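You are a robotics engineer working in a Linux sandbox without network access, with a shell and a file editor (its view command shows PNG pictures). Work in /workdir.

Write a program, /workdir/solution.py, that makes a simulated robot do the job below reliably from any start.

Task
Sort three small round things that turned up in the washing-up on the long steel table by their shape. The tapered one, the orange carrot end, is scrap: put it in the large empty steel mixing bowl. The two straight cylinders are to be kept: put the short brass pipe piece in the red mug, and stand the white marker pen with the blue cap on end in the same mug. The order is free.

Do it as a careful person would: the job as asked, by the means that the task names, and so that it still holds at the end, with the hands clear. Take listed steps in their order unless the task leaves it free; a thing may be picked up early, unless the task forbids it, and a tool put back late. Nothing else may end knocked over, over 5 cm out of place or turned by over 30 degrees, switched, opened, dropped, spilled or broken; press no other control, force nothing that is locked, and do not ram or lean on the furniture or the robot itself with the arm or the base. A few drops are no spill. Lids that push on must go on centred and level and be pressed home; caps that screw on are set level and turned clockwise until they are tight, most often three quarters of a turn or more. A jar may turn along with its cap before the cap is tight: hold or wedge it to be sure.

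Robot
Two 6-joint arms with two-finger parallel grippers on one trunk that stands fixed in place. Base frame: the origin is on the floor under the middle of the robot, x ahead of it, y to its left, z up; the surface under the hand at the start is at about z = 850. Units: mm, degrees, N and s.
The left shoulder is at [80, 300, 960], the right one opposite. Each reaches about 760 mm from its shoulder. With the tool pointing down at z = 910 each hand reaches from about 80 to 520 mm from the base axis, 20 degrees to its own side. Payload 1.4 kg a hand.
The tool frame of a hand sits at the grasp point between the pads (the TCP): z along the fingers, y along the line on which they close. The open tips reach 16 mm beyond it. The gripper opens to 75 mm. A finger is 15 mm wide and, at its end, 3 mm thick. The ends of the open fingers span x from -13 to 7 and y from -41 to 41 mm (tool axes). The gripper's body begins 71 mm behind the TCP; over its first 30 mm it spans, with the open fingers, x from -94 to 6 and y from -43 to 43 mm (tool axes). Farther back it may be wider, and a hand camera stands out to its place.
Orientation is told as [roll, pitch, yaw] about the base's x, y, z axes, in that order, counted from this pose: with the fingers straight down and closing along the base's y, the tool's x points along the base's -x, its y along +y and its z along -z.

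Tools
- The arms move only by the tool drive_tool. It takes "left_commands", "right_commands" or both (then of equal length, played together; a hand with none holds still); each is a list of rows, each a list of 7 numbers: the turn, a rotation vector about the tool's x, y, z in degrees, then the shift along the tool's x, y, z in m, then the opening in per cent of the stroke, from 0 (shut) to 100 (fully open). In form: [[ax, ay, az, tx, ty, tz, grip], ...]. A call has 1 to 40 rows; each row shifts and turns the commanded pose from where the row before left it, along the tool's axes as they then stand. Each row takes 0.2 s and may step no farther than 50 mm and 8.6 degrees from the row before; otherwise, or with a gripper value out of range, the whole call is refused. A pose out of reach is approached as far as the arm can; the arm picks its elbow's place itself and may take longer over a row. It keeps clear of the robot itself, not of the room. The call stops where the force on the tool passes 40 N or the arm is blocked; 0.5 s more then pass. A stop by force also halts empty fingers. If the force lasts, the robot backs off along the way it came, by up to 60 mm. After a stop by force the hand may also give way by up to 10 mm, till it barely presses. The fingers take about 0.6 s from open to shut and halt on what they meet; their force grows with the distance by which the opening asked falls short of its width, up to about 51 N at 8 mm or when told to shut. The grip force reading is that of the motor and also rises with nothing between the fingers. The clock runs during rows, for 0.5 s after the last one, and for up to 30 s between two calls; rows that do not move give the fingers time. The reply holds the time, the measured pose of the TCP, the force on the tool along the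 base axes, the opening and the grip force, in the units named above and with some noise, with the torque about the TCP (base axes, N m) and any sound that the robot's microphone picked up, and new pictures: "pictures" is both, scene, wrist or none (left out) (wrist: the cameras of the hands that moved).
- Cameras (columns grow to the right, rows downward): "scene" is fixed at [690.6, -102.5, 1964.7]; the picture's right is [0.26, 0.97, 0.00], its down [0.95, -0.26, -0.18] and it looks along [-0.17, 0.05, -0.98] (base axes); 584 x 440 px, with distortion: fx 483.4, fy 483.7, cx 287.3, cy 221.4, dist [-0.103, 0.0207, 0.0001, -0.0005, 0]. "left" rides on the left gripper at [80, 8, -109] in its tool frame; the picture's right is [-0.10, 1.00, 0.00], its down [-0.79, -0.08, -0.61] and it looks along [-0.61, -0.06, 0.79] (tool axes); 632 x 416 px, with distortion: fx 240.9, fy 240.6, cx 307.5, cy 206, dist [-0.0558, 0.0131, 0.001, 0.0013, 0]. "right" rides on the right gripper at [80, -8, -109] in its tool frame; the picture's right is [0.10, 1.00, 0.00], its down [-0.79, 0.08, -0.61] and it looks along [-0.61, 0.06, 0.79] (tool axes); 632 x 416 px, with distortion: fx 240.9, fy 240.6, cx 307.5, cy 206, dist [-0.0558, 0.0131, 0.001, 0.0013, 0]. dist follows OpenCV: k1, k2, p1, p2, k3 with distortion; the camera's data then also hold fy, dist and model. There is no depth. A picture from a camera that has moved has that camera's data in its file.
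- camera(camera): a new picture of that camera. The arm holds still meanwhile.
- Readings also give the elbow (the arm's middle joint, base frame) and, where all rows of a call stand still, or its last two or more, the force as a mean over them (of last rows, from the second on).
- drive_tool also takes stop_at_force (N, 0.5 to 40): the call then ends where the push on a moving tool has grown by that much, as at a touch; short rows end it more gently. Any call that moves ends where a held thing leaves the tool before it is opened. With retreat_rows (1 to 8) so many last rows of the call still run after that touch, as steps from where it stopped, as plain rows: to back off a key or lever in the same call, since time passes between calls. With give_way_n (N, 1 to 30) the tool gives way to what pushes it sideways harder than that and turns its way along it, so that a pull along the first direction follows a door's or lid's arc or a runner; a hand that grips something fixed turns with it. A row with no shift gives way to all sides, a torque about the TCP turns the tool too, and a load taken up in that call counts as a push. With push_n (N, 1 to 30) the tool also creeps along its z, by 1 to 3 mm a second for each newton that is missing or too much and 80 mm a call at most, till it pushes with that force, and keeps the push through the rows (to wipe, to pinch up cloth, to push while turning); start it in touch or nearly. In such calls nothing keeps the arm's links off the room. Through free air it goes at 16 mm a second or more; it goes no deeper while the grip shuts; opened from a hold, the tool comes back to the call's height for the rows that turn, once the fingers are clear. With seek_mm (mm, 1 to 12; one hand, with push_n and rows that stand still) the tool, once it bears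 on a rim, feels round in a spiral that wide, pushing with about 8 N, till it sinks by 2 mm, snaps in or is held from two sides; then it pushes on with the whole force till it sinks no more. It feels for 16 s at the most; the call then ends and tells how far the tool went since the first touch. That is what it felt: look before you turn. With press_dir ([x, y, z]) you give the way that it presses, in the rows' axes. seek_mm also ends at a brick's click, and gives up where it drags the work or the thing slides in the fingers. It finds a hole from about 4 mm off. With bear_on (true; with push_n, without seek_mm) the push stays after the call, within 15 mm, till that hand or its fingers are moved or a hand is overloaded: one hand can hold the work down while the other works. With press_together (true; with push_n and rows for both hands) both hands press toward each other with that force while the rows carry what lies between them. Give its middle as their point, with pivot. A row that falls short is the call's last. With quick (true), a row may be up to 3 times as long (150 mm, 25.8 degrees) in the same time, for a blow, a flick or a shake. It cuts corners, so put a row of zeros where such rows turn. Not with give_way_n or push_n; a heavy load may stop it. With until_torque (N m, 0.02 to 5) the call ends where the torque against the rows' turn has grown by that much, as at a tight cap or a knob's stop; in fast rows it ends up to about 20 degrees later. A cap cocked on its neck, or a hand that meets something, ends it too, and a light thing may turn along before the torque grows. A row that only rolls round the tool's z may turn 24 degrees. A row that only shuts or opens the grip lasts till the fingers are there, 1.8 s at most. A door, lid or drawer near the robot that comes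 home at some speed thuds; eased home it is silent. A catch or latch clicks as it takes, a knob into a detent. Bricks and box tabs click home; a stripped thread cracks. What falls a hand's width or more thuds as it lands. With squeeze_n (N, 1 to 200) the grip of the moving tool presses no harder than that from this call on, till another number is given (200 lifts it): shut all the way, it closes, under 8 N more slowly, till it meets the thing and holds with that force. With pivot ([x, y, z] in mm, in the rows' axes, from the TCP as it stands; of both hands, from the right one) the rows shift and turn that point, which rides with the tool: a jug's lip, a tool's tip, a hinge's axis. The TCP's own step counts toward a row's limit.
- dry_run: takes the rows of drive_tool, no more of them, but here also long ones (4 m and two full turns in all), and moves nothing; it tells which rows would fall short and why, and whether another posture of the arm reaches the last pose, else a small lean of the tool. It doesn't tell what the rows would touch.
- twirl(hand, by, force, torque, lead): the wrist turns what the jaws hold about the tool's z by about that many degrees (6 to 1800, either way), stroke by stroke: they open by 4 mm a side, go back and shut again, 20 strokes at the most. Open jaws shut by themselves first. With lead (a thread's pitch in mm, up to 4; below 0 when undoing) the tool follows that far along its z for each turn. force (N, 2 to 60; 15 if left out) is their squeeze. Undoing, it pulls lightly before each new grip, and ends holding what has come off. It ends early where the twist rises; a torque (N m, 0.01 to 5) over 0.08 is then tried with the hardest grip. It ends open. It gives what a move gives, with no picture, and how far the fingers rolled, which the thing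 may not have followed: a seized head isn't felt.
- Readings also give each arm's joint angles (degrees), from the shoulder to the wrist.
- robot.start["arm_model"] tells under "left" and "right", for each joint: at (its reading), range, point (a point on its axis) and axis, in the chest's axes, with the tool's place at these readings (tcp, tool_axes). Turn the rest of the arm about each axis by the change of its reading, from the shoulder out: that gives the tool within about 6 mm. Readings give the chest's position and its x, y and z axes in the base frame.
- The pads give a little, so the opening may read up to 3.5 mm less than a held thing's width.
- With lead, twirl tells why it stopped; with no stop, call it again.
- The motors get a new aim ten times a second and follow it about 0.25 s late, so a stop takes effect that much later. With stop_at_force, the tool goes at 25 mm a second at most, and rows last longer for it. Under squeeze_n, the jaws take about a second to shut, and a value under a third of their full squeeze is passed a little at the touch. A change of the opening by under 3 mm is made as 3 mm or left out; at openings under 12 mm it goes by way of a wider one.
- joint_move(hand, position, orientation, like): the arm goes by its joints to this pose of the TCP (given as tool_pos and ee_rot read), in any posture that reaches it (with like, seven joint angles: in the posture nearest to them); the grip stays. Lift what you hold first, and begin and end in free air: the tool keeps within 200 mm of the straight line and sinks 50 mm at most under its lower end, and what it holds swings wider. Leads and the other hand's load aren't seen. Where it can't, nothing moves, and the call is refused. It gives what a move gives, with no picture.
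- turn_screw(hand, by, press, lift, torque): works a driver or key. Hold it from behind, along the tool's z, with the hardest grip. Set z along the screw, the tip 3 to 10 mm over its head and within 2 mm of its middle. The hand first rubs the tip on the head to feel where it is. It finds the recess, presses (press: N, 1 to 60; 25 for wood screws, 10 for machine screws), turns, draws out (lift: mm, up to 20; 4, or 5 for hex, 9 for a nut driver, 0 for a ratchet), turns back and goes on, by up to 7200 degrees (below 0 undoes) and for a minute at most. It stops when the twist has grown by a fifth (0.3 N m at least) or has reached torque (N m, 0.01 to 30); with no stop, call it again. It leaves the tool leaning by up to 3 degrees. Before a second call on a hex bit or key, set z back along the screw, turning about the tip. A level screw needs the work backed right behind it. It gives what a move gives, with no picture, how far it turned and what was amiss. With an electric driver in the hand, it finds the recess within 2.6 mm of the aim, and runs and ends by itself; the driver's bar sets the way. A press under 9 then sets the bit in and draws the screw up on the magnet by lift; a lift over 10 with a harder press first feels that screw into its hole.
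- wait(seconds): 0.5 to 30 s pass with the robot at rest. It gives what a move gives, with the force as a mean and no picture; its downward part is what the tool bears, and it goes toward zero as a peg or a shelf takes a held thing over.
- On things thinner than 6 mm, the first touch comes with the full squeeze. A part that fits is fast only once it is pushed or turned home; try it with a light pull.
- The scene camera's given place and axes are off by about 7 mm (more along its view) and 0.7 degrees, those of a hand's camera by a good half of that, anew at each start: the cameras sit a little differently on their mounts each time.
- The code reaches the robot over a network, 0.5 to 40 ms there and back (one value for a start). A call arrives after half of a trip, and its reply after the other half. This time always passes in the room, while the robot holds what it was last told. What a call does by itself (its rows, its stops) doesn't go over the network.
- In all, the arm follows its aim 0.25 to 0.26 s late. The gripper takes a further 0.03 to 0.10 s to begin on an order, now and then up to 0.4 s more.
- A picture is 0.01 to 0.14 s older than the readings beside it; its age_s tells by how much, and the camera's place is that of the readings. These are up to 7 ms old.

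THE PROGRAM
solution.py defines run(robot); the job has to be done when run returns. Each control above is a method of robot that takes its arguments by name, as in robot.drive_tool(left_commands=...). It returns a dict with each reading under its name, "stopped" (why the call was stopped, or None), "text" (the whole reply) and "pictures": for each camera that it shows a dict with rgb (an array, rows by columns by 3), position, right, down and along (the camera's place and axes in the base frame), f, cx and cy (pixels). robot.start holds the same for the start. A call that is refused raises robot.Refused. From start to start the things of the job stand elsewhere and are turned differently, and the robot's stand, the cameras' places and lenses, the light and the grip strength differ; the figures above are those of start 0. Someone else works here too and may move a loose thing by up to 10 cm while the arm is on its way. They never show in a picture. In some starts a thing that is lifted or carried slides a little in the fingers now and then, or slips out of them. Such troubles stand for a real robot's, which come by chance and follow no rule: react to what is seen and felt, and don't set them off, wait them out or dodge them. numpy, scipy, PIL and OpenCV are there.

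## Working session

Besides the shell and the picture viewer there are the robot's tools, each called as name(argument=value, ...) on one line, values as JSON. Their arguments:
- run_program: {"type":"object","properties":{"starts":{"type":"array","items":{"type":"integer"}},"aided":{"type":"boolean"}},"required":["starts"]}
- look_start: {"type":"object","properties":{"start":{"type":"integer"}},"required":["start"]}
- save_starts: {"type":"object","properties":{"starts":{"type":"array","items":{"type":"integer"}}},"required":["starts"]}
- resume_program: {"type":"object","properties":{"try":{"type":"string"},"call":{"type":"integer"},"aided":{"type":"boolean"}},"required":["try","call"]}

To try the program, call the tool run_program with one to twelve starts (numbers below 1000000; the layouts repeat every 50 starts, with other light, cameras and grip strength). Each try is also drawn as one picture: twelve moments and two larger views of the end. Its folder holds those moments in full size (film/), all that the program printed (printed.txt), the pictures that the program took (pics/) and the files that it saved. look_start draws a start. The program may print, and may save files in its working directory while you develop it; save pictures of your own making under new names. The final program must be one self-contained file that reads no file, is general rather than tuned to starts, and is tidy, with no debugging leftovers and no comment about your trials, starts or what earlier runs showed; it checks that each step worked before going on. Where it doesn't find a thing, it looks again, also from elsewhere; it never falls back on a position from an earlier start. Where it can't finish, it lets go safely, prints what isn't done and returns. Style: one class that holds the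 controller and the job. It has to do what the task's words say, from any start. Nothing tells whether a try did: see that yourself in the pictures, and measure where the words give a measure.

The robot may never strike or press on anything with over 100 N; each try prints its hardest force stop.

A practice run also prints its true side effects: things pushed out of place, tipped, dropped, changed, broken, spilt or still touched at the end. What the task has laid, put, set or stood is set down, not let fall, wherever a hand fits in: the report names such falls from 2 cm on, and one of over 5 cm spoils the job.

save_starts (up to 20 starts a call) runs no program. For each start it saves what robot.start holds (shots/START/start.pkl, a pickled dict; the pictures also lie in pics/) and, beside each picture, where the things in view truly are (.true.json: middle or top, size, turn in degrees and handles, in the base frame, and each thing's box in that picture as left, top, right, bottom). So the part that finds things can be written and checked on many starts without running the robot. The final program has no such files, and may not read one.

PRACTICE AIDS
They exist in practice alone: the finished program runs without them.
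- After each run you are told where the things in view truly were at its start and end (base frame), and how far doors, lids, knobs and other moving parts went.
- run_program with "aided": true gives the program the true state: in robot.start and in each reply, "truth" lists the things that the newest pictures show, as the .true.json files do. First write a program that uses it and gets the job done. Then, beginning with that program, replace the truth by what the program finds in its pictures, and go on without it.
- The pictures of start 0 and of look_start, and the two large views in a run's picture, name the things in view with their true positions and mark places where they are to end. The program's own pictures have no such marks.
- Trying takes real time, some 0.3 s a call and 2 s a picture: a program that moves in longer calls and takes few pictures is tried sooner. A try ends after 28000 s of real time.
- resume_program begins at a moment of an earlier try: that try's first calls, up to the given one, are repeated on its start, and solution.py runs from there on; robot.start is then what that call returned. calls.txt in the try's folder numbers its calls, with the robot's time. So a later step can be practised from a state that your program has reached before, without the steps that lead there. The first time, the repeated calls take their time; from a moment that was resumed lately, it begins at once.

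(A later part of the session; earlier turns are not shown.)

```bash
cd /workdir/dev; ls; wc -l p1.py p2.py p3.py; cat p1.py
```

```text
a.txt
b.txt
base.py
build.sh
data.py
debug.py
e1.py
ed.py
em.py
err.pkl
err.py
fing.pkl
fing.py
fr.py
log.pkl
m1.png
main.py
mont.py
out.txt
p1.py
p1.v1
p1.v2
p2.py
p2.v1
p2.v2
p3.py
p3.v1
p3.v2
rep.py
sh.pkl
shp.py
stub.py
t1.py
t2.py
t3.py
t4.py
t5.py
tab.py
tab2.py
tdry.py
tf.py
th.py
th2.py
tj.py
tl.py
tland.py
tm.py
tm2.py
tp.py
tplan.py
tq.py
ts.py
tscene.py
tsv.py
tsv2.py
vis.py
x1.py
  429 p1.py
  417 p2.py
  649 p3.py
 1495 total
"""Put the carrot end in the mixing bowl, and the brass pipe piece and the marker pen in the red mug.

Things are found by matching their outlines in the pictures. One Kalman filter holds their
places together with the errors of the arms' readings and of the scene camera. Grasps, set-downs
and paths are chosen by testing a model of the hand against a model of the table's contents.
Units are mm and degrees, in the base frame unless said otherwise.
"""
from contextlib import suppress
from functools import cache, partial

import cv2
import numpy as np
from scipy.spatial import ConvexHull
from scipy.spatial.transform import Rotation

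ACROSS, UP = np.array([0.0, 1.0, 0.0]), np.array([0.0, 0.0, 1.0])
HANDS = ("left", "right")
SIDE = {"left": 1.0, "right": -1.0}
OTHER = {"left": "right", "right": "left"}

# Arm. Joints are counted alike for both arms: swing, shoulder, elbow, wrist pitch, yaw and roll.
UPPER_ARM, FOREARM, FOREARM_BEND, WRIST_LINK = 264.0, 252.2, 13.76, 74.0
WRIST_IN_TOOL = np.array([-44.0, 0.0, -166.3])
TOOL_DOWN = np.diag([-1.0, 1.0, -1.0])
JOINT_LOW = np.array([-100.0, -70.0, 27.0, -82.0, -80.0, -111.0])
JOINT_HIGH = np.array([100.0, 105.0, 165.0, 83.0, 80.0, 111.0])
MID_POSTURE = np.array([-20.0, 35.0, 65.0, 45.0, 0.0, 0.0])
FRICTION_LAG = np.array([0.2, 0.65, 0.35, 0.35, 0.28, 0.25])
MOST_BIAS = np.array([10.0, 10.0, 14.0, 2.0, 2.0, 2.0])
PARKED = np.array([35.0, -24.0, 115.5, 13.5, 0.0, 0.0])
LINK_SPHERES = np.array([[2, 2, 0, 0], [0, 4, 0, 0], [0, 3, 1, 0], [0, 2, 2, 0], [0, 1, 3, 0], [0, 0, 4, 0],
                         [0, 0, 2, 2]]) / 4
LINK_RADIUS, STROKE = 40.0, 75.0

# Hand, in the tool frame; a finger's y counts from its gripping face.
FINGER_OUTLINE = np.array([[8.3, 18.0, -43.0], [7.9, 6.65, -15.0], [7.55, 2.0, 12.75], [5.6, 0.0, 14.4],
                           [-4.5, 0.0, 13.7], [-17.5, 0.0, -1.5], [-38.0, 1.1, -24.7]])
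FINGER_FRONT = np.array([[7.5, 15.0], [9.0, -58.0]])
FINGER_BACK = np.array([[2.0, 16.0], [-4.5, 14.5], [-17.5, -1.0], [-42.0, -26.0], [-62.0, -39.0], [-90.0, -47.0]])
FINGER_THICKNESS = ([-63.0, -15.0, 13.0], [26.0, 6.7, 3.0])
PAD = np.array([1.0, 0.0, 9.0])
HAND_MIDDLE, HAND_RADIUS = np.array([-10.0, 0.0, -90.0]), 125.0
CAMERA_IN_TOOL = {"left": np.array([80.0, 7.8, -110.8]), "right": np.array([80.0, -7.8, -110.8])}

# Room. The crates stand a fixed way behind the table's front edge.
TABLE, FREE_DEPTH, CRATE_TOP, MUG_FLOOR, BOWL_FLOOR = 850.0, 260.0, 1190.0, 857.0, 853.0
MUG_WALL = np.array([[34.0, 850.0], [37.1, 940.0]])
BOWL_WALL = np.array([[100.0, 850.0], [122.0, 858.0], [138.0, 875.0], [153.0, 905.0], [171.0, 960.0], [183.0, 964.0]])

# Things, as parts turned about their axis: (colour, [(height, radius), ...]).
SHAPES = {
    "mug": [("red", [(-44.5, 35.4), (-41.2, 36.1), (45.3, 39.2), (47.0, 37.2)]), ("hole", [(45.6, 35.2)])],
    "pen": [("blue", [(19.0, 10.5), (58.1, 10.6)]), ("white", [(-65.7, 9.5), (17.1, 9.5)]),
            ("white", [(58.1, 8.4), (65.5, 7.8)])],
    "carrot": [("orange", [(-15.5, 14.4), (-9.4, 15.6), (-1.7, 15.9), (17.3, 13.6)])],
    "pipe": [("brass", [(-20.5, 10.4), (19.7, 10.6)]), ("brass", [(-3.6, 14.8), (2.5, 14.8)]),
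             ("hole", [(19.4, 7.2)])],
}
HALF_LENGTH = {"mug": 46.0, "pen": 66.5, "carrot": 17.0, "pipe": 20.0}
RADIUS = {"mug": 39.0, "pen": 11.0, "carrot": 16.5, "pipe": 15.0}
LYING_HEIGHT = {"pen": 10.0, "carrot": 15.5, "pipe": 13.5}
SQUEEZE = {"pen": 30.0, "carrot": 12.0, "pipe": 45.0}
GRIP_WIDTH = {"pen": (13.0, 28.0), "carrot": (22.0, 37.0), "pipe": (15.0, 33.0)}
GOALS = {"pipe": "mug", "carrot": "bowl", "pen": "mug"}

# Plans. A clearance counts as enough from SAFE on and earns no more than ROOMY. A load is best
# carried INLAND of the table's front edge.
SAFE, ROOMY, TRAVEL_CLEARANCE, INLAND = 6.0, 18.0, 30.0, 90.0
AZIMUTHS = np.arange(-150.0, 151.0, 6.0)
MOST_ROUNDS, MOST_SETBACKS = 30, 14

# Filter state. Per arm: joint offsets, joint scale errors, a shift in the base frame, a shift in
# the tool frame, and a passing shift and turn. Then the scene camera's shift and turn, and each
# thing's x, y and yaw.
ARM_SPREAD = np.array([1.0, 1.5, 1.5, 3.0, 3.0, 3.0] + [1.2] * 6 + [10.0] * 3 + [2.5] * 3 + [1.2] * 3 + [0.35] * 3)
SCENE_SPREAD = np.array([5.0, 5.0, 8.0, 0.5, 0.5, 0.5])
NEW_THING_SPREAD = np.array([15.0, 15.0, 12.0])
SLOTS = {"left": np.arange(24), "right": np.arange(24, 48), "scene": np.arange(48, 54),
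         **{name: np.arange(54 + 3 * i, 57 + 3 * i) for i, name in enumerate(SHAPES)}}
MATCHED = 0.3


# ---------------------------------------------------------------- geometry

def unit(v):
    return v / np.maximum(np.linalg.norm(v, axis=-1, keepdims=True), 1e-12)


def ramp(value, zero, one):
    return np.clip((value - zero) / (one - zero), 0.0, 1.0)


def turn(vector):
    return Rotation.from_rotvec(vector, degrees=True).as_matrix()


def turn_between(first, second):
    """Rotation vector, in the base frame, that takes the first axes to the second."""
    return Rotation.from_matrix(second @ np.swapaxes(first, -1, -2)).as_rotvec(degrees=True)


def heading(angle):
    angle = np.radians(angle)
    return np.stack([np.cos(angle), np.sin(angle), np.zeros_like(angle)], -1)


def bearing(v):
    return np.degrees(np.arctan2(v[..., 1], v[..., 0]))


def grid(*ranges):
    return np.stack(np.meshgrid(*ranges, indexing="ij"), -1).reshape(-1, len(ranges)).astype(float)


def tool_axes(azimuth, tilt):
    """Tool axes with the jaws level and the fingers tilted from straight down towards azimuth."""
    ahead, tilt = heading(azimuth), np.radians(tilt)[..., None]
    x, z = -np.cos(tilt) * ahead - np.sin(tilt) * UP, np.sin(tilt) * ahead - np.cos(tilt) * UP
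    return np.stack([x, np.cross(z, x), z], -1)


def axes_about(axis):
    x = unit(np.cross(ACROSS if abs(axis[1]) < 0.7 else UP, axis))
    return np.column_stack([x, np.cross(axis, x), axis])


def rings(profile, count=32):
    circle = heading(np.arange(count) * 360.0 / count)
    return np.vstack([radius * circle + height * UP for height, radius in profile])


def resample(line, step):
    """Evenly spaced points along a polyline, with both of its ends."""
    length = np.r_[0.0, np.cumsum(np.linalg.norm(np.diff(line, axis=0), axis=1))]
    at = np.linspace(0.0, length[-1], int(np.ceil(length[-1] / step)) + 1)
    return np.column_stack([np.interp(at, length, column) for column in line.T])


def ends_of(name, centre, axis):
    return centre + np.outer([-1, 1], HALF_LENGTH[name] * axis)


def cylinder_gap(points, centre, axis, half_length, radius):
    offset = points - centre
    along = offset @ axis
    end = np.abs(along) - half_length
    side = np.sqrt(np.maximum(np.einsum("...i,...i", offset, offset) - along ** 2, 0.0)) - radius
    return np.minimum(np.maximum(end, side), 0.0) + np.hypot(np.maximum(end, 0.0), np.maximum(side, 0.0))


def wall_gap(points, middle, profile):
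    """Distance to the wall of a vessel, given as (radius, z) points about an upright axis."""
    radius, z = np.hypot(points[..., 0] - middle[0], points[..., 1] - middle[1]), points[..., 2]
    gap = np.inf
    for start, step in zip(profile, np.diff(profile, axis=0)):
        t = np.clip(((radius - start[0]) * step[0] + (z - start[1]) * step[1]) / (step @ step), 0.0, 1.0)
        gap = np.minimum(gap, np.hypot(radius - start[0] - t * step[0], z - start[1] - t * step[1]))
    return gap - 2.1


def hand_model(opening):
    """Spheres (x, y, z, radius) in the tool frame that stand for the fingers, body and camera."""
    edges = np.vstack([resample(FINGER_FRONT, 4.0), resample(FINGER_BACK, 5.0)])
    outer = np.vstack([edges, [[-4, 0], [-8, -14], [-8, -30], [-22, -22], [-22, -40], [-42, -45]]])
    inner = edges[edges[:, 1] > -20][::2]
    finger = np.vstack([np.column_stack([outer[:, 0], np.interp(outer[:, 1], *FINGER_THICKNESS), outer[:, 1]]),
                        np.column_stack([inner[:, 0], np.zeros(len(inner)), inner[:, 1]])]) + [0, opening / 2, 0]
    fingers = np.vstack([finger, finger * [1, -1, 1]])
    width = max(32.0, opening / 2 + 14)
    plate = grid(np.linspace(-82, -3, 5), np.linspace(-width, width, 5), [-70], [14])
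    motor = grid([-44], [0], [-105, -135, -165], [38])
    camera = [[0, 0, -110, 12], [22, 0, -110, 12], [44, 0, -110, 12], [62, 0, -110, 14], [80, -8, -110, 21],
              [80, 8, -110, 21]]
    return np.vstack([np.column_stack([fingers, np.zeros(len(fingers))]), plate, motor, camera])


def load_model(name, centre, axis):
    """Points on a held thing, in the form of hand_model."""
    profile = [ring for colour, part in SHAPES[name] if colour != "hole" for ring in resample(np.array(part), 16.0)]
    points = rings(profile, 8) @ axes_about(axis).T + centre
    return np.column_stack([points, np.zeros(len(points))])


def make_hold(name, upright, tilt, shift):
    """A thing's centre and axis in the tool frame when gripped so far above or beyond its centre."""
    axes = tool_axes(0.0, np.float64(tilt))
    if upright:
        pad = np.array([2.0, 0.0, 8.0] if name == "pipe" else [0.0, 0.0, 3.0])
        return pad - shift * axes[2], axes[2]
    lowest_tip = ((hand_model(0.0)[:40, :3] - PAD) @ axes[2]).min()
    return PAD - shift * axes[0] - max(0.0, 3.0 - lowest_tip - LYING_HEIGHT[name]) * axes[2], axes[0]


def deepest_in_mug(model, centre):
    """How far ahead of the mug's axis a load's centre goes, and how high, to get lowest; model is in room axes."""
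    options = grid(np.arange(0.0, 21.0, 2.0), [0.0], np.arange(0.0, 60.0, 2.0))
    points = model[:, :3] - [centre[0], centre[1], model[:, 2].min() - MUG_FLOOR] + options[:, None]
    gap = (wall_gap(points, (0.0, 0.0), MUG_WALL) - model[:, 3]).min(1).reshape(11, -1)
    gap = np.minimum.accumulate(gap[:, ::-1], axis=1)[:, ::-1].ravel()
    return options[np.argmin(options[:, 2] - 0.1 * options[:, 0] + 100 * np.maximum(3.0 - gap, 0.0))]


# ---------------------------------------------------------------- kinematics

def arm_base(hand):
    return np.array([60.0, 300.0 * SIDE[hand], 960.0])


def arm_direction(swing, elevation):
    elevation = np.radians(elevation)[..., None]
    return np.cos(elevation) * heading(swing) + np.sin(elevation) * UP


def arm_line(hand, joints):
    """The places of the shoulder, the elbow and the two wrist joints."""
    swing, shoulder, elbow, pitch = np.moveaxis(joints, -1, 0)[:4]
    links = [20.0 * heading(swing), UPPER_ARM * arm_direction(swing, 90 - shoulder),
             FOREARM * arm_direction(swing, 90 - shoulder - elbow + FOREARM_BEND),
             WRIST_LINK * arm_direction(swing, 90 - shoulder - elbow - pitch)]
    return arm_base(hand) + np.cumsum(np.stack(links, -2), -2)


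def forward(hand, joints):
    swing, shoulder, elbow, pitch, yaw, roll = np.moveaxis(joints, -1, 0)
    link = 90 - shoulder - elbow - pitch
    yaw, roll = np.radians(yaw)[..., None], np.radians(roll)[..., None]
    z = np.cos(yaw) * arm_direction(swing, link) + np.sin(yaw) * heading(swing + 90)
    under = arm_direction(swing, link - 90)
    x = np.cos(roll) * under + np.sin(roll) * np.cross(z, under)
    axes = np.stack([x, np.cross(z, x), z], -1)
    return arm_line(hand, joints)[..., 3, :] - axes @ WRIST_IN_TOOL, axes


def inverse(hand, position, axes):
    """Joints for a tool pose, elbow up; out of reach gives a straight arm."""
    wrist = position + axes @ WRIST_IN_TOOL - arm_base(hand)
    swing, z = bearing(wrist), axes[..., 2]
    link = np.arctan2(z[..., 2], (z * heading(swing)).sum(-1))
    out = np.hypot(wrist[..., 0], wrist[..., 1]) - 20.0 - WRIST_LINK * np.cos(link)
    rise = wrist[..., 2] - WRIST_LINK * np.sin(link)
    span = np.hypot(out, rise)
    upper = np.arctan2(rise, out) + np.arccos(
        np.clip((UPPER_ARM ** 2 + span ** 2 - FOREARM ** 2) / (2 * UPPER_ARM * span), -1.0, 1.0))
    fore = np.degrees(np.arctan2(rise - UPPER_ARM * np.sin(upper), out - UPPER_ARM * np.cos(upper))) - FOREARM_BEND
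    upper, link = np.degrees(upper), np.degrees(link)
    over = arm_direction(swing, link + 90)
    yaw = np.degrees(np.arcsin(np.clip((z * heading(swing + 90)).sum(-1), -1.0, 1.0)))
    roll = np.degrees(np.arctan2((axes[..., 1] * over).sum(-1), -(axes[..., 0] * over).sum(-1)))
    return np.stack([swing, 90 - upper, upper - fore, fore - link, yaw, roll], -1)


def joint_margins(joints):
    return np.minimum(joints - JOINT_LOW, JOINT_HIGH - joints)


def jacobian(function, x, indices=None):
    value = function(x)
    result = np.zeros((len(value), len(x)))
    for i in range(len(x)) if indices is None else indices:
        result[:, i] = (function(x + 0.01 * (np.arange(len(x)) == i)) - value) / 0.01
    return value, result


def adjust(residual, weights, start, prior, covariance, indices=None, tolerance=1.0):
    """Robust Kalman update, iterated from start. Returns the new estimate and its covariance."""
    information, x = np.linalg.inv(covariance), start
    for _ in range(3):
        value, slope = jacobian(residual, x, indices)
        weight = weights / (1 + (value / tolerance) ** 2)
        total = information + slope.T @ (weight[:, None] * slope)
        x = x - np.linalg.solve(total, slope.T @ (weight * value) + information @ (x - prior))
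    return x, np.linalg.inv(total)


# ---------------------------------------------------------------- pictures

def project(camera, points):
    local = (points - camera["position"]) @ camera["axes"]
    depth = np.maximum(local[..., 2], 1.0)
    x, y = np.clip(local[..., 0] / depth, -2.0, 2.0), np.clip(local[..., 1] / depth, -2.0, 2.0)
    k1, k2, p1, p2, k3 = camera["dist"]
    r2 = x * x + y * y
    radial = 1 + r2 * (k1 + r2 * (k2 + r2 * k3))
    return np.stack([camera["f"] * (x * radial + 2 * p1 * x * y + p2 * (r2 + 2 * x * x)) + camera["cx"],
                     camera["fy"] * (y * radial + p1 * (r2 + 2 * y * y) + 2 * p2 * x * y) + camera["cy"]], -1)


def back_project(camera, pixels, height):
    """Where the pixels' rays meet the level plane at this height; far away if they don't."""
    matrix = np.array([[camera["f"], 0, camera["cx"]], [0, camera["fy"], camera["cy"]], [0, 0, 1]])
    flat = cv2.undistortPoints(np.reshape(pixels, (-1, 1, 2)).astype(float), matrix, np.array(camera["dist"], float))
    rays = np.column_stack([flat[:, 0], np.ones(len(flat))]) @ camera["axes"].T
    drop = max(camera["position"][2] - height, 1.0)
    return camera["position"] + rays * (drop / np.maximum(-rays[:, 2:], 1e-4))


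def in_picture(image, pixels):
    return np.all((pixels > 3) & (pixels < np.array(image.shape[1::-1]) - 4), axis=-1)


def sample(image, pixels, method=cv2.INTER_LINEAR):
    pixels = pixels.astype(np.float32)
    return cv2.remap(image, pixels[..., 0], pixels[..., 1], method, borderMode=cv2.BORDER_REPLICATE)


def likeness(rgb, colour):
    """How well pixels have the named colour, from 0 to 1."""
    red, green, blue = np.moveaxis(rgb, -1, 0)
    top = rgb.max(-1)
    saturation = (top - rgb.min(-1)) / (np.abs(top) + 12)
    if colour == "white":
        return ramp(saturation, 0.3, 0.15) * ramp(top, 60, 120)
    middle, width, least = {"red": (-2, 12, 0.15), "orange": (20, 12, 0.35), "brass": (46, 20, 0.15),
                            "blue": (-126, 20, 0.3)}[colour]
    hue = np.degrees(np.arctan2(1.732 * (green - blue), 2 * red - green - blue))
    return ramp(saturation, least, least + 0.2) * ramp(np.abs(hue - middle), 1.25 * width, 0.75 * width)


def make_view(picture):
    """A picture with a map of each colour's strength and the gradients of those maps."""
    rgb = picture["rgb"].astype(np.float32)
    chroma = rgb.max(-1) - rgb.min(-1)
    maps = {colour: likeness(rgb, colour) * chroma for colour in ("red", "orange", "brass", "blue")}
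    maps.update(white=rgb.mean(-1), hole=-rgb[..., 0], dark=-100 * np.log(rgb.mean(-1) + 15))
    slopes = {}
    for colour, strength in maps.items():
        smooth = cv2.GaussianBlur(strength.astype(np.float32), (0, 0), 0.9)
        slopes[colour] = np.dstack([cv2.Sobel(smooth, -1, 1, 0), cv2.Sobel(smooth, -1, 0, 1)]) / 8
    lens = {key: picture[key] for key in ("f", "fy", "cx", "cy", "dist")}
    axes = Rotation.from_matrix(np.column_stack([picture["right"], picture["down"], picture["along"]])).as_matrix()
    return {"rgb": rgb, "maps": maps, "slopes": slopes,
            "camera": dict(lens, position=np.array(picture["position"], float), axes=axes)}


def normals(camera, points, tangents):
    along = unit(project(camera, points + 0.1 * tangents) - project(camera, points))
    return along[..., ::-1] * [1, -1]


def outline(camera, name, centre, axis):
    """A thing's outline as seen: per part its colour, points on it, and outward normals in the picture."""
    parts = []
    for colour, profile in SHAPES[name]:
        points = rings(profile) @ axes_about(axis).T + centre
        local = (points - camera["position"]) @ camera["axes"]
        if local[:, 2].min() < 8 or (colour == "hole" and axis @ unit(camera["position"] - points.mean(0)) < 0.15):
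            continue
        flat = local[:, :2] / local[:, 2:] * camera["f"]
        hull = cv2.convexHull(flat.astype(np.float32), returnPoints=False)[:, 0]
        parts.append((colour, points[hull], flat[hull], local[hull, 2]))
    result = []
    for colour, points, flat, depth in parts:
        length = np.r_[0.0, np.cumsum(np.linalg.norm(np.roll(flat, -1, 0) - flat, axis=1))]
        count = int(np.clip(length[-1] / 2.5, 16, 160))
        at = (np.arange(count) + 0.5) * length[-1] / count
        first = np.searchsorted(length, at) - 1
        second = (first + 1) % len(flat)
        t = ((at - length[first]) / np.diff(length)[first])[:, None]
        spots = flat[first] + t * (flat[second] - flat[first])
        t = t * depth[first, None] / (t * depth[first, None] + (1 - t) * depth[second, None])
        keep = np.ones(count, bool)
        for other_colour, _, other, _ in parts:
            if other is not flat and other_colour != "hole" and colour not in ("blue", "hole"):
                sides, offset = unit(np.roll(other, -1, 0) - other), spots[:, None] - other
                keep &= (offset[..., 0] * sides[:, 1] - offset[..., 1] * sides[:, 0]).max(1) > 0.3
        if keep.any():
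            chords = (points[second] - points[first])[keep]
            on_edge = points[first][keep] + t[keep] * chords
            result.append((colour, on_edge, normals(camera, on_edge, unit(chords))))
    return result


def edge_score(view, colour, pixels, outward):
    """From 0 to 1: how sharply the colour ends at these pixels, going outward."""
    fall = -(sample(view["slopes"][colour], pixels) * outward).sum(-1)
    fall = np.maximum(fall, -0.7 * fall if colour == "white" else 0.0)
    return fall / (fall + 10) * in_picture(view["rgb"], pixels)


def slide(view, camera, edges, radius):
    """The shift in the picture, within radius, at which an outline fits best, and its score."""
    steps = np.linspace(-radius, radius, 2 * int(np.clip(radius / 1.4, 2, 22)) + 1)
    shifts, score, count = grid(steps, steps), 0.0, 0
    for colour, points, outward in edges:
        every = max(1, len(points) // 30)
        pixels = project(camera, points[::every]) + shifts[:, None]
        score = score + edge_score(view, colour, pixels, outward[::every]).mean(1) * len(points)
        count += len(points)
    if not count:
        return np.zeros(2), 0.0
    best = np.argmax(score * (1 - 0.08 * (shifts ** 2).sum(1) / radius ** 2))
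    return shifts[best], score[best] / count


def find_edges(view, colour, pixels, outward, reach):
    """Along each normal, how far off the edge of that colour lies, and how clear it is."""
    steps = np.arange(-reach - 2.5, reach + 2.6, 0.5)
    lines = pixels[:, None] + steps[:, None] * outward[:, None]
    across = 0.8 * (outward[:, ::-1] * [1, -1])[:, None]
    rgb = sum(sample(view["rgb"], lines + side * across, cv2.INTER_CUBIC) for side in (-1, 0, 1)) / 3
    change = (np.linalg.norm(rgb[:, 6:-4] - rgb[:, 4:-6], axis=-1)
              + np.linalg.norm(rgb[:, 7:-3] - rgb[:, 3:-7], axis=-1) / 2)
    if colour == "hole":
        fitting = ramp((rgb[:, 8:-2, 0] + 10) / np.maximum(rgb[:, 2:-8, 0] + 10, 1.0), 1.05, 1.4)
    else:
        like = likeness(rgb, colour)
        fitting = np.maximum(like[:, :-10], like[:, 2:-8]) * (1 - 0.75 * np.maximum(like[:, 9:-1], like[:, 10:]))
    peak = (change >= np.roll(change, 1, 1)) & (change > np.roll(change, -1, 1))
    peak[:, [0, -1]] = False
    clear, steps, row = peak * fitting * change / (change + 40), steps[5:-5], np.arange(len(pixels))
    best = np.clip((clear * np.exp(-0.5 * (steps / reach) ** 2)).argmax(1), 1, len(steps) - 2)
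    before, top, after = (change[row, best + k] for k in (-1, 0, 1))
    fine = np.clip(0.5 * (before - after) / np.minimum(before - 2 * top + after, -1e-6), -0.5, 0.5)
    return steps[best] + 0.5 * fine, clear[row, best]


def behind_hand(eye, points, opening):
    """Which points the hand hides from its own camera; all in the tool frame."""
    rays = points - eye
    hidden = (rays[:, 0] < 0) & (eye[2] + rays[:, 2] * (12 - eye[0]) / np.minimum(rays[:, 0], -1e-6) < -50)
    finger = np.vstack([grid([-6, 9], [0, 4], [16]), grid([-72, 10], [0, 27], [-60])]) + [0, opening / 2, 0]
    for side in (-1, 1):
        faces = ConvexHull(finger * [1, side, 1]).equations
        rate = rays @ faces[:, :3].T
        t = -(faces[:, :3] @ eye + faces[:, 3]) / np.where(np.abs(rate) < 1e-9, 1e-9, rate)
        hidden |= np.where(rate < 0, t, 0.0).max(1) < np.where(rate > 0, t, 1.0).min(1)
    return hidden
```

```bash
cd /workdir/dev; cat p2.py
```

```text
class Sorter:
    """The controller and the job."""

    def __init__(self, robot):
        self.robot = robot
        self.reading = robot.start
        self.random = np.random.default_rng(0)
        self.command = {hand: self.read_pose(hand) for hand in HANDS}
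        self.grip = dict.fromkeys(HANDS, 100.0)
        self.bias = {hand: np.zeros(6) for hand in HANDS}
        self.way_out = {}
        self.mount = {}
        self.state = np.zeros(66)
        self.covariance = np.diag(np.r_[ARM_SPREAD, ARM_SPREAD, SCENE_SPREAD, np.tile(NEW_THING_SPREAD, 4)] ** 2)
        self.last_look = {}
        self.pitch = {}
        self.handle = 0.0
        self.bowl = None
        self.front_pixel = None
        self.front = None
        self.scene = None
        self.held = None
        self.in_mug = {}
        self.setbacks = 0
        for hand in HANDS:
            self.bound_arm_error(hand)

    # ------------------------------------------------------------ the model of the arms

    def read_pose(self, hand):
        axes = Rotation.from_euler("xyz", self.reading[hand + "_ee_rot"], degrees=True).as_matrix() @ TOOL_DOWN
        return np.array(self.reading[hand + "_tool_pos"], float), axes

    def joints(self, hand):
        return inverse(hand, *self.read_pose(hand))

    def opening(self, hand):
        return self.reading[hand + "_opening"]

    def true_pose(self, hand, joints=None, state=None):
        """Where the tool truly is at these joint readings."""
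        joints = self.joints(hand) if joints is None else joints
        error = (self.state if state is None else state)[SLOTS[hand]]
        middle = MID_POSTURE * [SIDE[hand], 1, 1, 1, 1, 1]
        position, axes = forward(hand, joints + error[:6] + error[6:12] * (joints - middle) / 60)
        return position + error[12:15] + axes @ error[15:18] + error[18:21], turn(error[21:]) @ axes

    def joints_for(self, hand, position, axes):
        """The joint readings at which the tool truly has this pose."""
        error = self.state[SLOTS[hand]]
        middle = MID_POSTURE * [SIDE[hand], 1, 1, 1, 1, 1]
        axes = turn(-error[21:]) @ axes
        joints = inverse(hand, position - error[12:15] - axes @ error[15:18] - error[18:21], axes)
        readings = (joints - error[:6] + error[6:12] * middle / 60) / (1 + error[6:12] / 60)
        readings[..., 2] = np.where(joints[..., 2] < FOREARM_BEND + 1, FOREARM_BEND, readings[..., 2])
        return readings

    def body(self, hand, joints, model):
        """Centres and radii of spheres for a model in the tool frame and for the arm's links."""
        position, axes = self.true_pose(hand, joints)
        points = position[..., None, :] + model[:, :3] @ np.swapaxes(axes, -1, -2)
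        return (np.concatenate([points, LINK_SPHERES @ arm_line(hand, joints)], -2),
                np.r_[model[:, 3], np.full(len(LINK_SPHERES), LINK_RADIUS)])

    def bound_arm_error(self, hand):
        """Tell the filter that the readings are good to some millimetres at the fingertips."""
        joints = MID_POSTURE * [SIDE[hand], 1, 1, 1, 1, 1]
        self.state, self.covariance = adjust(
            lambda state: self.true_pose(hand, joints, state)[0] - forward(hand, joints)[0],
            np.full(3, 1 / 6.0 ** 2), self.state, self.state, self.covariance, SLOTS[hand])

    # ------------------------------------------------------------ seeing

    def picture(self, eye):
        return make_view(self.robot.camera(camera=eye)["pictures"][eye])

    def camera(self, eye, view, state=None):
        state = self.state if state is None else state
        given = view["camera"]
        if eye == "scene":
            error = state[SLOTS[eye]]
            return dict(given, position=given["position"] + error[:3], axes=turn(error[3:]) @ given["axes"])
        position, axes = self.true_pose(eye, state=state)
        mount = self.mount[eye]
        return dict(mount, position=position + axes @ mount["position"], axes=axes @ mount["axes"])

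    def calibrate_mount(self, hand):
        """Find where the hand's camera sits from the outline of the fingers at two openings."""
        line = resample(FINGER_OUTLINE, 2.5)
        middles, tangents = (line[1:] + line[:-1]) / 2, unit(np.diff(line, axis=0))
        shots = []
        for opening in (35.0, STROKE):
            self.set_opening(hand, opening)
            shots.append((self.picture(hand), self.opening(hand)))
        given = shots[0][0]["camera"]
        mount = dict(given, position=CAMERA_IN_TOOL[hand], axes=self.read_pose(hand)[1].T @ given["axes"])
        for steps in (np.arange(-13.0, 13.1, 1.0), np.arange(-1.6, 1.7, 0.2)):
            shifts, score = grid(steps, steps, steps), 0.0
            for view, opening in shots:
                for side in (-1, 1):
                    points = (middles + [0, opening / 2, 0]) * [1, side, 1]
                    outward = -side * normals(mount, points, tangents * [1, side, 1])
                    score = score + edge_score(view, "dark", project(mount, points - shifts[:, None]), outward).mean(1)
            mount["position"] = mount["position"] + shifts[np.argmax(score)]
        self.mount[hand] = mount

    def pose(self, name, place=None, pitch=None):
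        """Centre and axis of a thing at rest, from its x, y and yaw and its axis' pitch."""
        x, y, yaw = self.state[SLOTS[name]] if place is None else place
        pitch = self.pitch[name] if pitch is None else pitch
        height = HALF_LENGTH[name] if pitch else LYING_HEIGHT[name]
        return np.array([x, y, TABLE + height]), np.sign(pitch) * UP if pitch else heading(yaw)

    def held_pose(self):
        position, axes = self.true_pose(self.held["hand"])
        return position + axes @ self.held["centre"], axes @ self.held["axis"]

    def unhidden(self, eye, view, camera, name, edges):
        """The stretches of a thing's outline that are in the picture, hidden by nothing known and not in shadow."""
        holder = self.held["hand"] if self.held and self.held["name"] == name else None
        blockers = [gap for key, gap in self.obstacles().items() if key not in (name, "table", "surroundings")]
        if self.held and not holder:
            load, size = self.held_pose(), self.held["name"]
            blockers.append(lambda points: cylinder_gap(points, *load, HALF_LENGTH[size], RADIUS[size]))
        arms = [self.body(hand, self.joints(hand), hand_model(self.opening(hand))) for hand in HANDS if hand != eye]
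        result = []
        for colour, points, outward in edges:
            keep = in_picture(view["rgb"], project(camera, points))
            length = np.linalg.norm(camera["position"] - points, axis=1)[:, None, None]
            sight = unit(camera["position"] - points)[:, None]
            rays = points[:, None] + sight * np.minimum(length, 320.0) * np.linspace(0.02, 0.95, 70)[:, None]
            for gap in blockers:
                keep &= gap(rays).min(1) > 0.5
            for spheres, radii in arms:
                offset = spheres - points[:, None]
                nearest = np.clip((offset * sight).sum(-1, keepdims=True), 0.0, length) * sight
                keep &= (np.linalg.norm(offset - nearest, axis=-1) - radii).min(1) > 8.0
            if eye != "scene":
                mount = self.mount[eye]
                in_tool = (points - camera["position"]) @ camera["axes"] @ mount["axes"].T + mount["position"]
                keep &= ~behind_hand(mount["position"], in_tool, self.opening(eye) + 2 * (holder == eye))
                if holder == eye and colour == "white":
                    keep &= np.linalg.norm(in_tool - PAD, axis=1) > 28.0
            if keep.any():
                result.append((colour, points[keep], outward[keep]))
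        return result

    def fit(self, eye, view, layout, start, prior, covariance, indices=None, reaches=(3.0, 2.0), shift=0.0):
        """Fit outlines to a picture. layout(x) gives the camera and each thing's centre and axis.

        Returns x, its covariance, and for each thing the share of its outline that lies on edges.
        """
        x, updated, support = start, covariance, {}
        for reach in reaches:
            camera, poses = layout(x)
            marks, weights = [], []
            for name, (centre, axis) in poses.items():
                hits = []
                for colour, points, outward in self.unhidden(eye, view, camera, name,
                                                             outline(camera, name, centre, axis)):
                    pixels = project(camera, points) + shift
                    offset, clear = find_edges(view, colour, pixels, outward, reach)
                    along = (points - centre) @ axis
                    marks.append((name, along[:, None], points - centre - along[:, None] * axis,
                                  pixels + offset[:, None] * outward, outward))
                    weights.append(clear / 4)
                    hits.append(ramp(clear, 0.05, 0.3) * ramp(np.abs(offset), 1.8, 0.8))
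                support[name] = np.concatenate(hits).mean() if hits else 0.0
            if not marks:
                break

            def residual(guess):
                lens, places = layout(guess)
                return np.concatenate([
                    ((project(lens, places[key][0] + along * places[key][1] + radial) - target) * outward).sum(1)
                    for key, along, radial, target, outward in marks])

            tolerance = max(0.3 * reach, np.linalg.norm(shift))
            x, updated = adjust(residual, np.concatenate(weights), x, prior, covariance, indices, tolerance)
            shift = 0.0
        return x, updated, support

    def fit_state(self, eye, view, names, prior, **options):
        def layout(state):
            return self.camera(eye, view, state), {name: self.pose(name, state[SLOTS[name]]) for name in names}

        indices = np.concatenate([SLOTS[key] for key in [eye, *names]])
        self.state, self.covariance, support = self.fit(eye, view, layout, self.state, *prior, indices, **options)
        return support

    def guesses(self, name, view, camera):
        """Places (x, y, yaw) and pitches at which a thing might be, from where its colour shows."""
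        strength = view["maps"][SHAPES[name][0][0]]
        rows, columns = np.nonzero(strength > 22)
        if not len(rows):
            return []
        spots = back_project(camera, np.column_stack([columns, rows]), TABLE + LYING_HEIGHT.get(name, 46.0))
        depth = spots[:, 0] - self.front
        keep = (depth > -25) & (depth < FREE_DEPTH - (20 if name == "pipe" else -15))
        keep &= (spots[:, 1] > self.bowl[1] - BOWL_WALL[-1, 0]) & (spots[:, 1] < 520)
        if name in self.pitch:
            keep &= np.linalg.norm(spots - self.pose(name)[0], axis=1) < 130 + HALF_LENGTH[name]
        if name != "mug" and "mug" in self.pitch:
            keep &= np.linalg.norm(spots[:, :2] - self.pose("mug")[0][:2], axis=1) > 40
        spots, mass, seeds = spots[keep, :2], strength[rows, columns][keep] ** 2, []
        size = max(RADIUS[name], 20.0)
        while len(spots) and len(seeds) < 6:
            cell = np.unique(np.floor(spots / size), axis=0, return_inverse=True)[1].ravel()
            seed = spots[cell == np.argmax(np.bincount(cell, mass))].mean(0)
            for _ in range(3):
                near = np.linalg.norm(spots - seed, axis=1) < 1.3 * size
                seed = np.average(spots[near], axis=0, weights=mass[near])
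            seeds.append(seed)
            spots, mass = spots[~near], mass[~near]
        attitudes = {"mug": [(0, 90)], "pen": [(yaw, 0) for yaw in range(0, 360, 10)],
                     "pipe": [(0, 90)] + [(yaw, 0) for yaw in range(0, 360, 30)],
                     "carrot": [(0, 90)] + [(yaw, 0) for yaw in range(0, 360, 30)]}[name]
        lever = 38.0 if name == "pen" else 0.0
        return [(np.r_[seed - lever * heading(float(yaw))[:2], yaw], pitch)
                for seed in seeds for yaw, pitch in attitudes]

    def search(self, name, eye, view):
        """The best match for a thing anywhere in a picture, as (support, place, pitch), or None."""
        camera, ranked = self.camera(eye, view), []
        for place, pitch in self.guesses(name, view, camera):
            centre, axis = self.pose(name, place, pitch)
            radius = max(0.7 * RADIUS[name], 9.0) * camera["f"] / np.linalg.norm(centre - camera["position"])
            shift, score = slide(view, camera, outline(camera, name, centre, axis), radius)
            place = np.r_[back_project(camera, project(camera, centre) + shift, centre[2])[0, :2], place[2]]
            ranked.append((score, place, pitch))
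        ranked.sort(key=lambda entry: -entry[0])
        best = None
        for score, place, pitch in [r for r in ranked if r[2]][:3] + [r for r in ranked if not r[2]][:3]:
            if score < 0.5 * MATCHED:
                continue
            place, _, support = self.fit(eye, view, lambda x: (camera, {name: self.pose(name, x, pitch)}), place,
                                         place, np.diag(NEW_THING_SPREAD ** 2), reaches=(5.0, 3.0, 2.0, 2.0))
            share, score, _ = self.match(name, eye, view, self.pose(name, place, pitch), 1.0)
            support = support[name] * (1.0 if pitch or name == "pen" else 0.88)
            if share > 0.4 and score > MATCHED and support > 0.45 and (best is None or support > best[0]):
                best = (support, place, pitch)
        return best

    def match(self, name, eye, view, pose, radius):
        """The share of a thing's outline that is in sight, its score, and the shift that fits best."""
        camera = self.camera(eye, view)
        whole = outline(camera, name, *pose)
        edges = self.unhidden(eye, view, camera, name, whole)
        shift, score = slide(view, camera, edges, radius)
        return sum(len(part[1]) for part in edges) / max(sum(len(part[1]) for part in whole), 1), score, shift

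    def filling(self, name, eye, view):
        """How well a thing's colour fills its outline. That tells even where its edges are lost in the dark."""
        camera, (centre, axis) = self.camera(eye, view), self.pose(name)
        edges = [part for part in outline(camera, name, centre, axis) if part[0] == SHAPES[name][0][0]]
        inner = [(colour, points + 0.35 * (points.mean(0) - points), outward) for colour, points, outward in edges]
        fits = [likeness(sample(view["rgb"], project(camera, points[None])), colour)[0]
                for colour, points, _ in self.unhidden(eye, view, camera, name, inner)]
        return np.concatenate(fits).mean() if fits else 0.0

    def place_anew(self, name, place, pitch):
        slots = SLOTS[name]
        self.state[slots], self.pitch[name] = place, pitch
        self.covariance[slots, :] = self.covariance[:, slots] = 0.0
        self.covariance[slots, slots] = NEW_THING_SPREAD ** 2

    def age(self, eye):
        """Let the filter forget what may have changed since the last look."""
        for name in SHAPES:
            self.covariance[SLOTS[name], SLOTS[name]] += 0.3
        if eye == "scene":
            return
        joints, slots = self.joints(eye), SLOTS[eye][18:]
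        keep = np.exp(-np.abs(joints - self.last_look.get(eye, joints)).sum() / 50 - 0.05)
        self.last_look[eye] = joints
        self.state[slots] *= keep
        self.covariance[slots, :] *= keep
        self.covariance[:, slots] *= keep
        self.covariance[slots, slots] += (1 - keep ** 2) * ARM_SPREAD[18:] ** 2

    def look(self, eye, wanted=(), view=None):
        """Take a picture and update the filter. Returns the things seen and those that are gone.

        Wanted things are also searched for afresh, in case they have moved or fallen over.
        """
        view = view or self.picture(eye)
        self.age(eye)
        prior, seen, gone = (self.state.copy(), self.covariance.copy()), [], []
        for name in [name for name in SHAPES if name in self.pitch]:
            slope = jacobian(lambda x: project(self.camera(eye, view, x), self.pose(name, x[SLOTS[name]])[0]),
                             self.state, np.r_[SLOTS[eye], SLOTS[name]])[1]
            spread = np.sqrt(np.linalg.eigvalsh(slope @ self.covariance @ slope.T)[-1])
            share, score, shift = self.match(name, eye, view, self.pose(name), min(3 * spread + 4, 60.0))
            if share > 0.25 and score > MATCHED:
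                seen.append(name)
                self.fit_state(eye, view, [name], (self.state, self.covariance), reaches=(4.0,), shift=shift)
            elif share > 0.6:
                gone.append(name)
        support = self.fit_state(eye, view, seen, prior, reaches=(3.0, 2.0, 2.0))
        doubtful = [name for name in seen if support[name] < 0.35]
        if doubtful:
            seen, gone = [name for name in seen if name not in doubtful], gone + doubtful
            self.state = prior[0].copy() if not seen else self.state
            self.fit_state(eye, view, seen, prior, reaches=(3.0, 2.0))
        for name in [name for name in SHAPES if name in gone or name in wanted]:
            found = self.search(name, eye, view)
            if found and (name not in seen or found[0] > support[name] + 0.12):
                self.place_anew(name, *found[1:])
                self.fit_state(eye, view, [name], (self.state, self.covariance))
                seen.append(name)
            elif name in gone and self.filling(name, eye, view) > 0.7:
                seen.append(name)
        if self.held and self.held["hand"] == eye:
            self.measure_hold(eye, view)
        return set(seen), set(gone) - set(seen)

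    def measure_hold(self, eye, view):
        """Measure how the held thing sits between the fingers.

        The hand's own camera lies in the plane in which the thing can swing, so there a swing counts only on
        clear evidence. The other hand's camera sees it from the side.
        """
        name, own = self.held["name"], eye == self.held["hand"]
        centre, axis = self.held["grasp"] if own else (self.held["centre"], self.held["axis"])
        (position, axes), camera = self.true_pose(self.held["hand"]), self.camera(eye, view)
        pivot, normal = centre + (PAD - centre) @ axis * axis, np.cross(axis, ACROSS)

        def hold(x):
            slip, aside, dip, swing, skew = x
            turned = turn(swing * ACROSS + skew * normal)
            return pivot + turned @ (centre - pivot + slip * axis + dip * normal) + aside * ACROSS, turned @ axis

        def layout(x):
            middle, direction = hold(x)
            return camera, {name: (position + axes @ middle, axes @ direction)}

        def best_shift(x):
            edges = self.unhidden(eye, view, camera, name, outline(camera, name, *layout(x)[1][name]))
            return slide(view, camera, edges, 7.0)

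        def attempt(start, spread):
            x, _, support = self.fit(eye, view, layout, start, start, np.diag(np.square(spread)),
                                     reaches=(4.0, 3.0, 2.0), shift=best_shift(start)[0])
            return support[name], hold(x)

        loose = [4.0, 2.0, 2.0, 6.0, 1.0] if own else [5.0, 1.0, 6.0, 6.0, 0.5]
        spread, enough, lead = ([3.0, 2.0, 1.5, 0.6, 1.0], 0.45, 0.25) if own else (loose, 0.8, 0.05)
        support, pose = max((attempt(np.array([slip, 0.0, 0.0, 0.0, 0.0]), spread)
                             for slip in ((0.0, -5.0, 5.0) if own else (0.0,))), key=lambda result: result[0])
        if support < enough:
            starts = grid(np.arange(-20, 21, 5), [0], [-5, 0, 5], np.arange(-48, 49, 8), [0])
            scores = [best_shift(x)[1] - 0.001 * np.abs(x).sum() for x in starts]
            other_support, other = attempt(starts[np.argmax(scores)], loose)
            if other_support > max(support + lead, 0.55):
                support, pose, self.held["grasp"] = other_support, other, other
        if support > 0.42:
            self.held["centre"], self.held["axis"] = pose
            if not own:
                self.held["grasp"] = pose
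        self.held["support"] = support

    def find_bowl(self):
        """Find the bowl's rim in the last scene picture."""
        camera, circle = self.camera("scene", self.scene), heading(np.arange(0.0, 360.0, 5.0))
        middle = np.array([600.0, 0.0, 964.0])
        for offsets in (grid(np.arange(-180, 181, 5), np.arange(-480, 481, 5), [0]),
                        grid(np.arange(-6, 7), np.arange(-6, 7), [0])):
            pixels = project(camera, (middle + offsets)[:, None] + 184.0 * circle)
            outward = normals(camera, middle + 184.0 * circle, np.cross(UP, circle))
            fall = np.abs((sample(self.scene["slopes"]["dark"], pixels) * outward).sum(-1))
            middle = middle + offsets[np.argmax((fall / (fall + 5)).mean(1))]
        self.bowl = middle[:2]

    def find_front(self):
        """A pixel on the table's front edge. That runs under the bowl's flank, the crates' top edge behind it."""
        camera = self.camera("scene", self.scene)
        xs, score = self.bowl[0] - np.arange(BOWL_WALL[0, 0] - 18.0, BOWL_WALL[-1, 0], 2.0), 1.0
        ys = self.bowl[1] + np.arange(230.0, 600.0, 6.0)
        for offset, power in (([0.0, 0.0, TABLE], 1.0), ([FREE_DEPTH, 0.0, CRATE_TOP], 0.5)):
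            strip = grid(xs, ys, [0]).reshape(len(xs), -1, 3) + offset
            shade = 100 * np.log(sample(self.scene["rgb"], project(camera, strip)) + 15)
            step = np.linalg.norm(sum(np.roll(shade, k, 0) - np.roll(shade, -k, 0) for k in range(1, 5)), axis=-1)
            score = score * np.convolve(np.median(step, axis=1), np.ones(5), "same") ** power
        return project(camera, np.array([xs[7 + np.argmax(score[7:-7])], ys.mean(), TABLE]))

    def find_handle(self):
        """The direction of the mug's handle; one that doesn't show lies behind the mug."""
        camera, centre = self.camera("scene", self.scene), self.pose("mug")[0]
        angles = np.arange(0.0, 360.0, 4.0)
        loop = np.array([[48, 30], [56, 30], [63, 28], [68, 20], [68, 8]], float)
        points = centre + loop[:, :1] * heading(angles)[:, None] + loop[:, 1:] * UP
        aside = 13.0 * heading(angles + 90)[:, None]
        red = [sample(self.scene["maps"]["red"].astype(np.float32), project(camera, points + k * aside))
               for k in (-1, 0, 1)]
        score = np.maximum(red[1] - np.maximum(red[0], red[2]), 0.0).mean(1)
        self.handle = angles[np.argmax(score)] if score.max() > 10 else bearing(centre - camera["position"])

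    def look_into_mug(self):
        """What shows inside the mug's rim in the last scene picture, and how far off its axis.

        Brass has more green than blue even in the red light there. The pipe's top is a ring round a dark hole.
        """
        camera, middle = self.camera("scene", self.scene), self.pose("mug")[0]
        spots = grid(np.arange(-30.0, 31.0), np.arange(-30.0, 31.0), [0.0])
        apart, shown = np.linalg.norm(spots, axis=1), {}
        rgb = sample(self.scene["rgb"], project(camera, middle + spots[None, apart < 30.5] + HALF_LENGTH["mug"] * UP))[0]
        brass = np.percentile((rgb[:, 1] - rgb[:, 2]) / (rgb[:, 0] + 30), 96)
        pen = np.maximum(likeness(rgb, "white"), likeness(rgb, "blue") * ramp(np.ptp(rgb, axis=1), 15, 35)).sum()
        if brass > 0.085:
            tops = np.r_[middle[:2], MUG_FLOOR + 2 * HALF_LENGTH["pipe"]] + spots[apart < 21, None]
            ring, hole = (np.log(sample(self.scene["rgb"], project(camera, tops + rings([(0, radius)])))[..., 1] + 5)
                          for radius in (9.0, 3.5))
            shown["pipe"] = spots[apart < 21][np.argmax(np.percentile(ring, 25, axis=1) - hole.mean(1)), :2]
        if pen > 30:
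            shown["pen"] = np.zeros(2)
        self.masses = (100 * brass, pen)
        return shown
```

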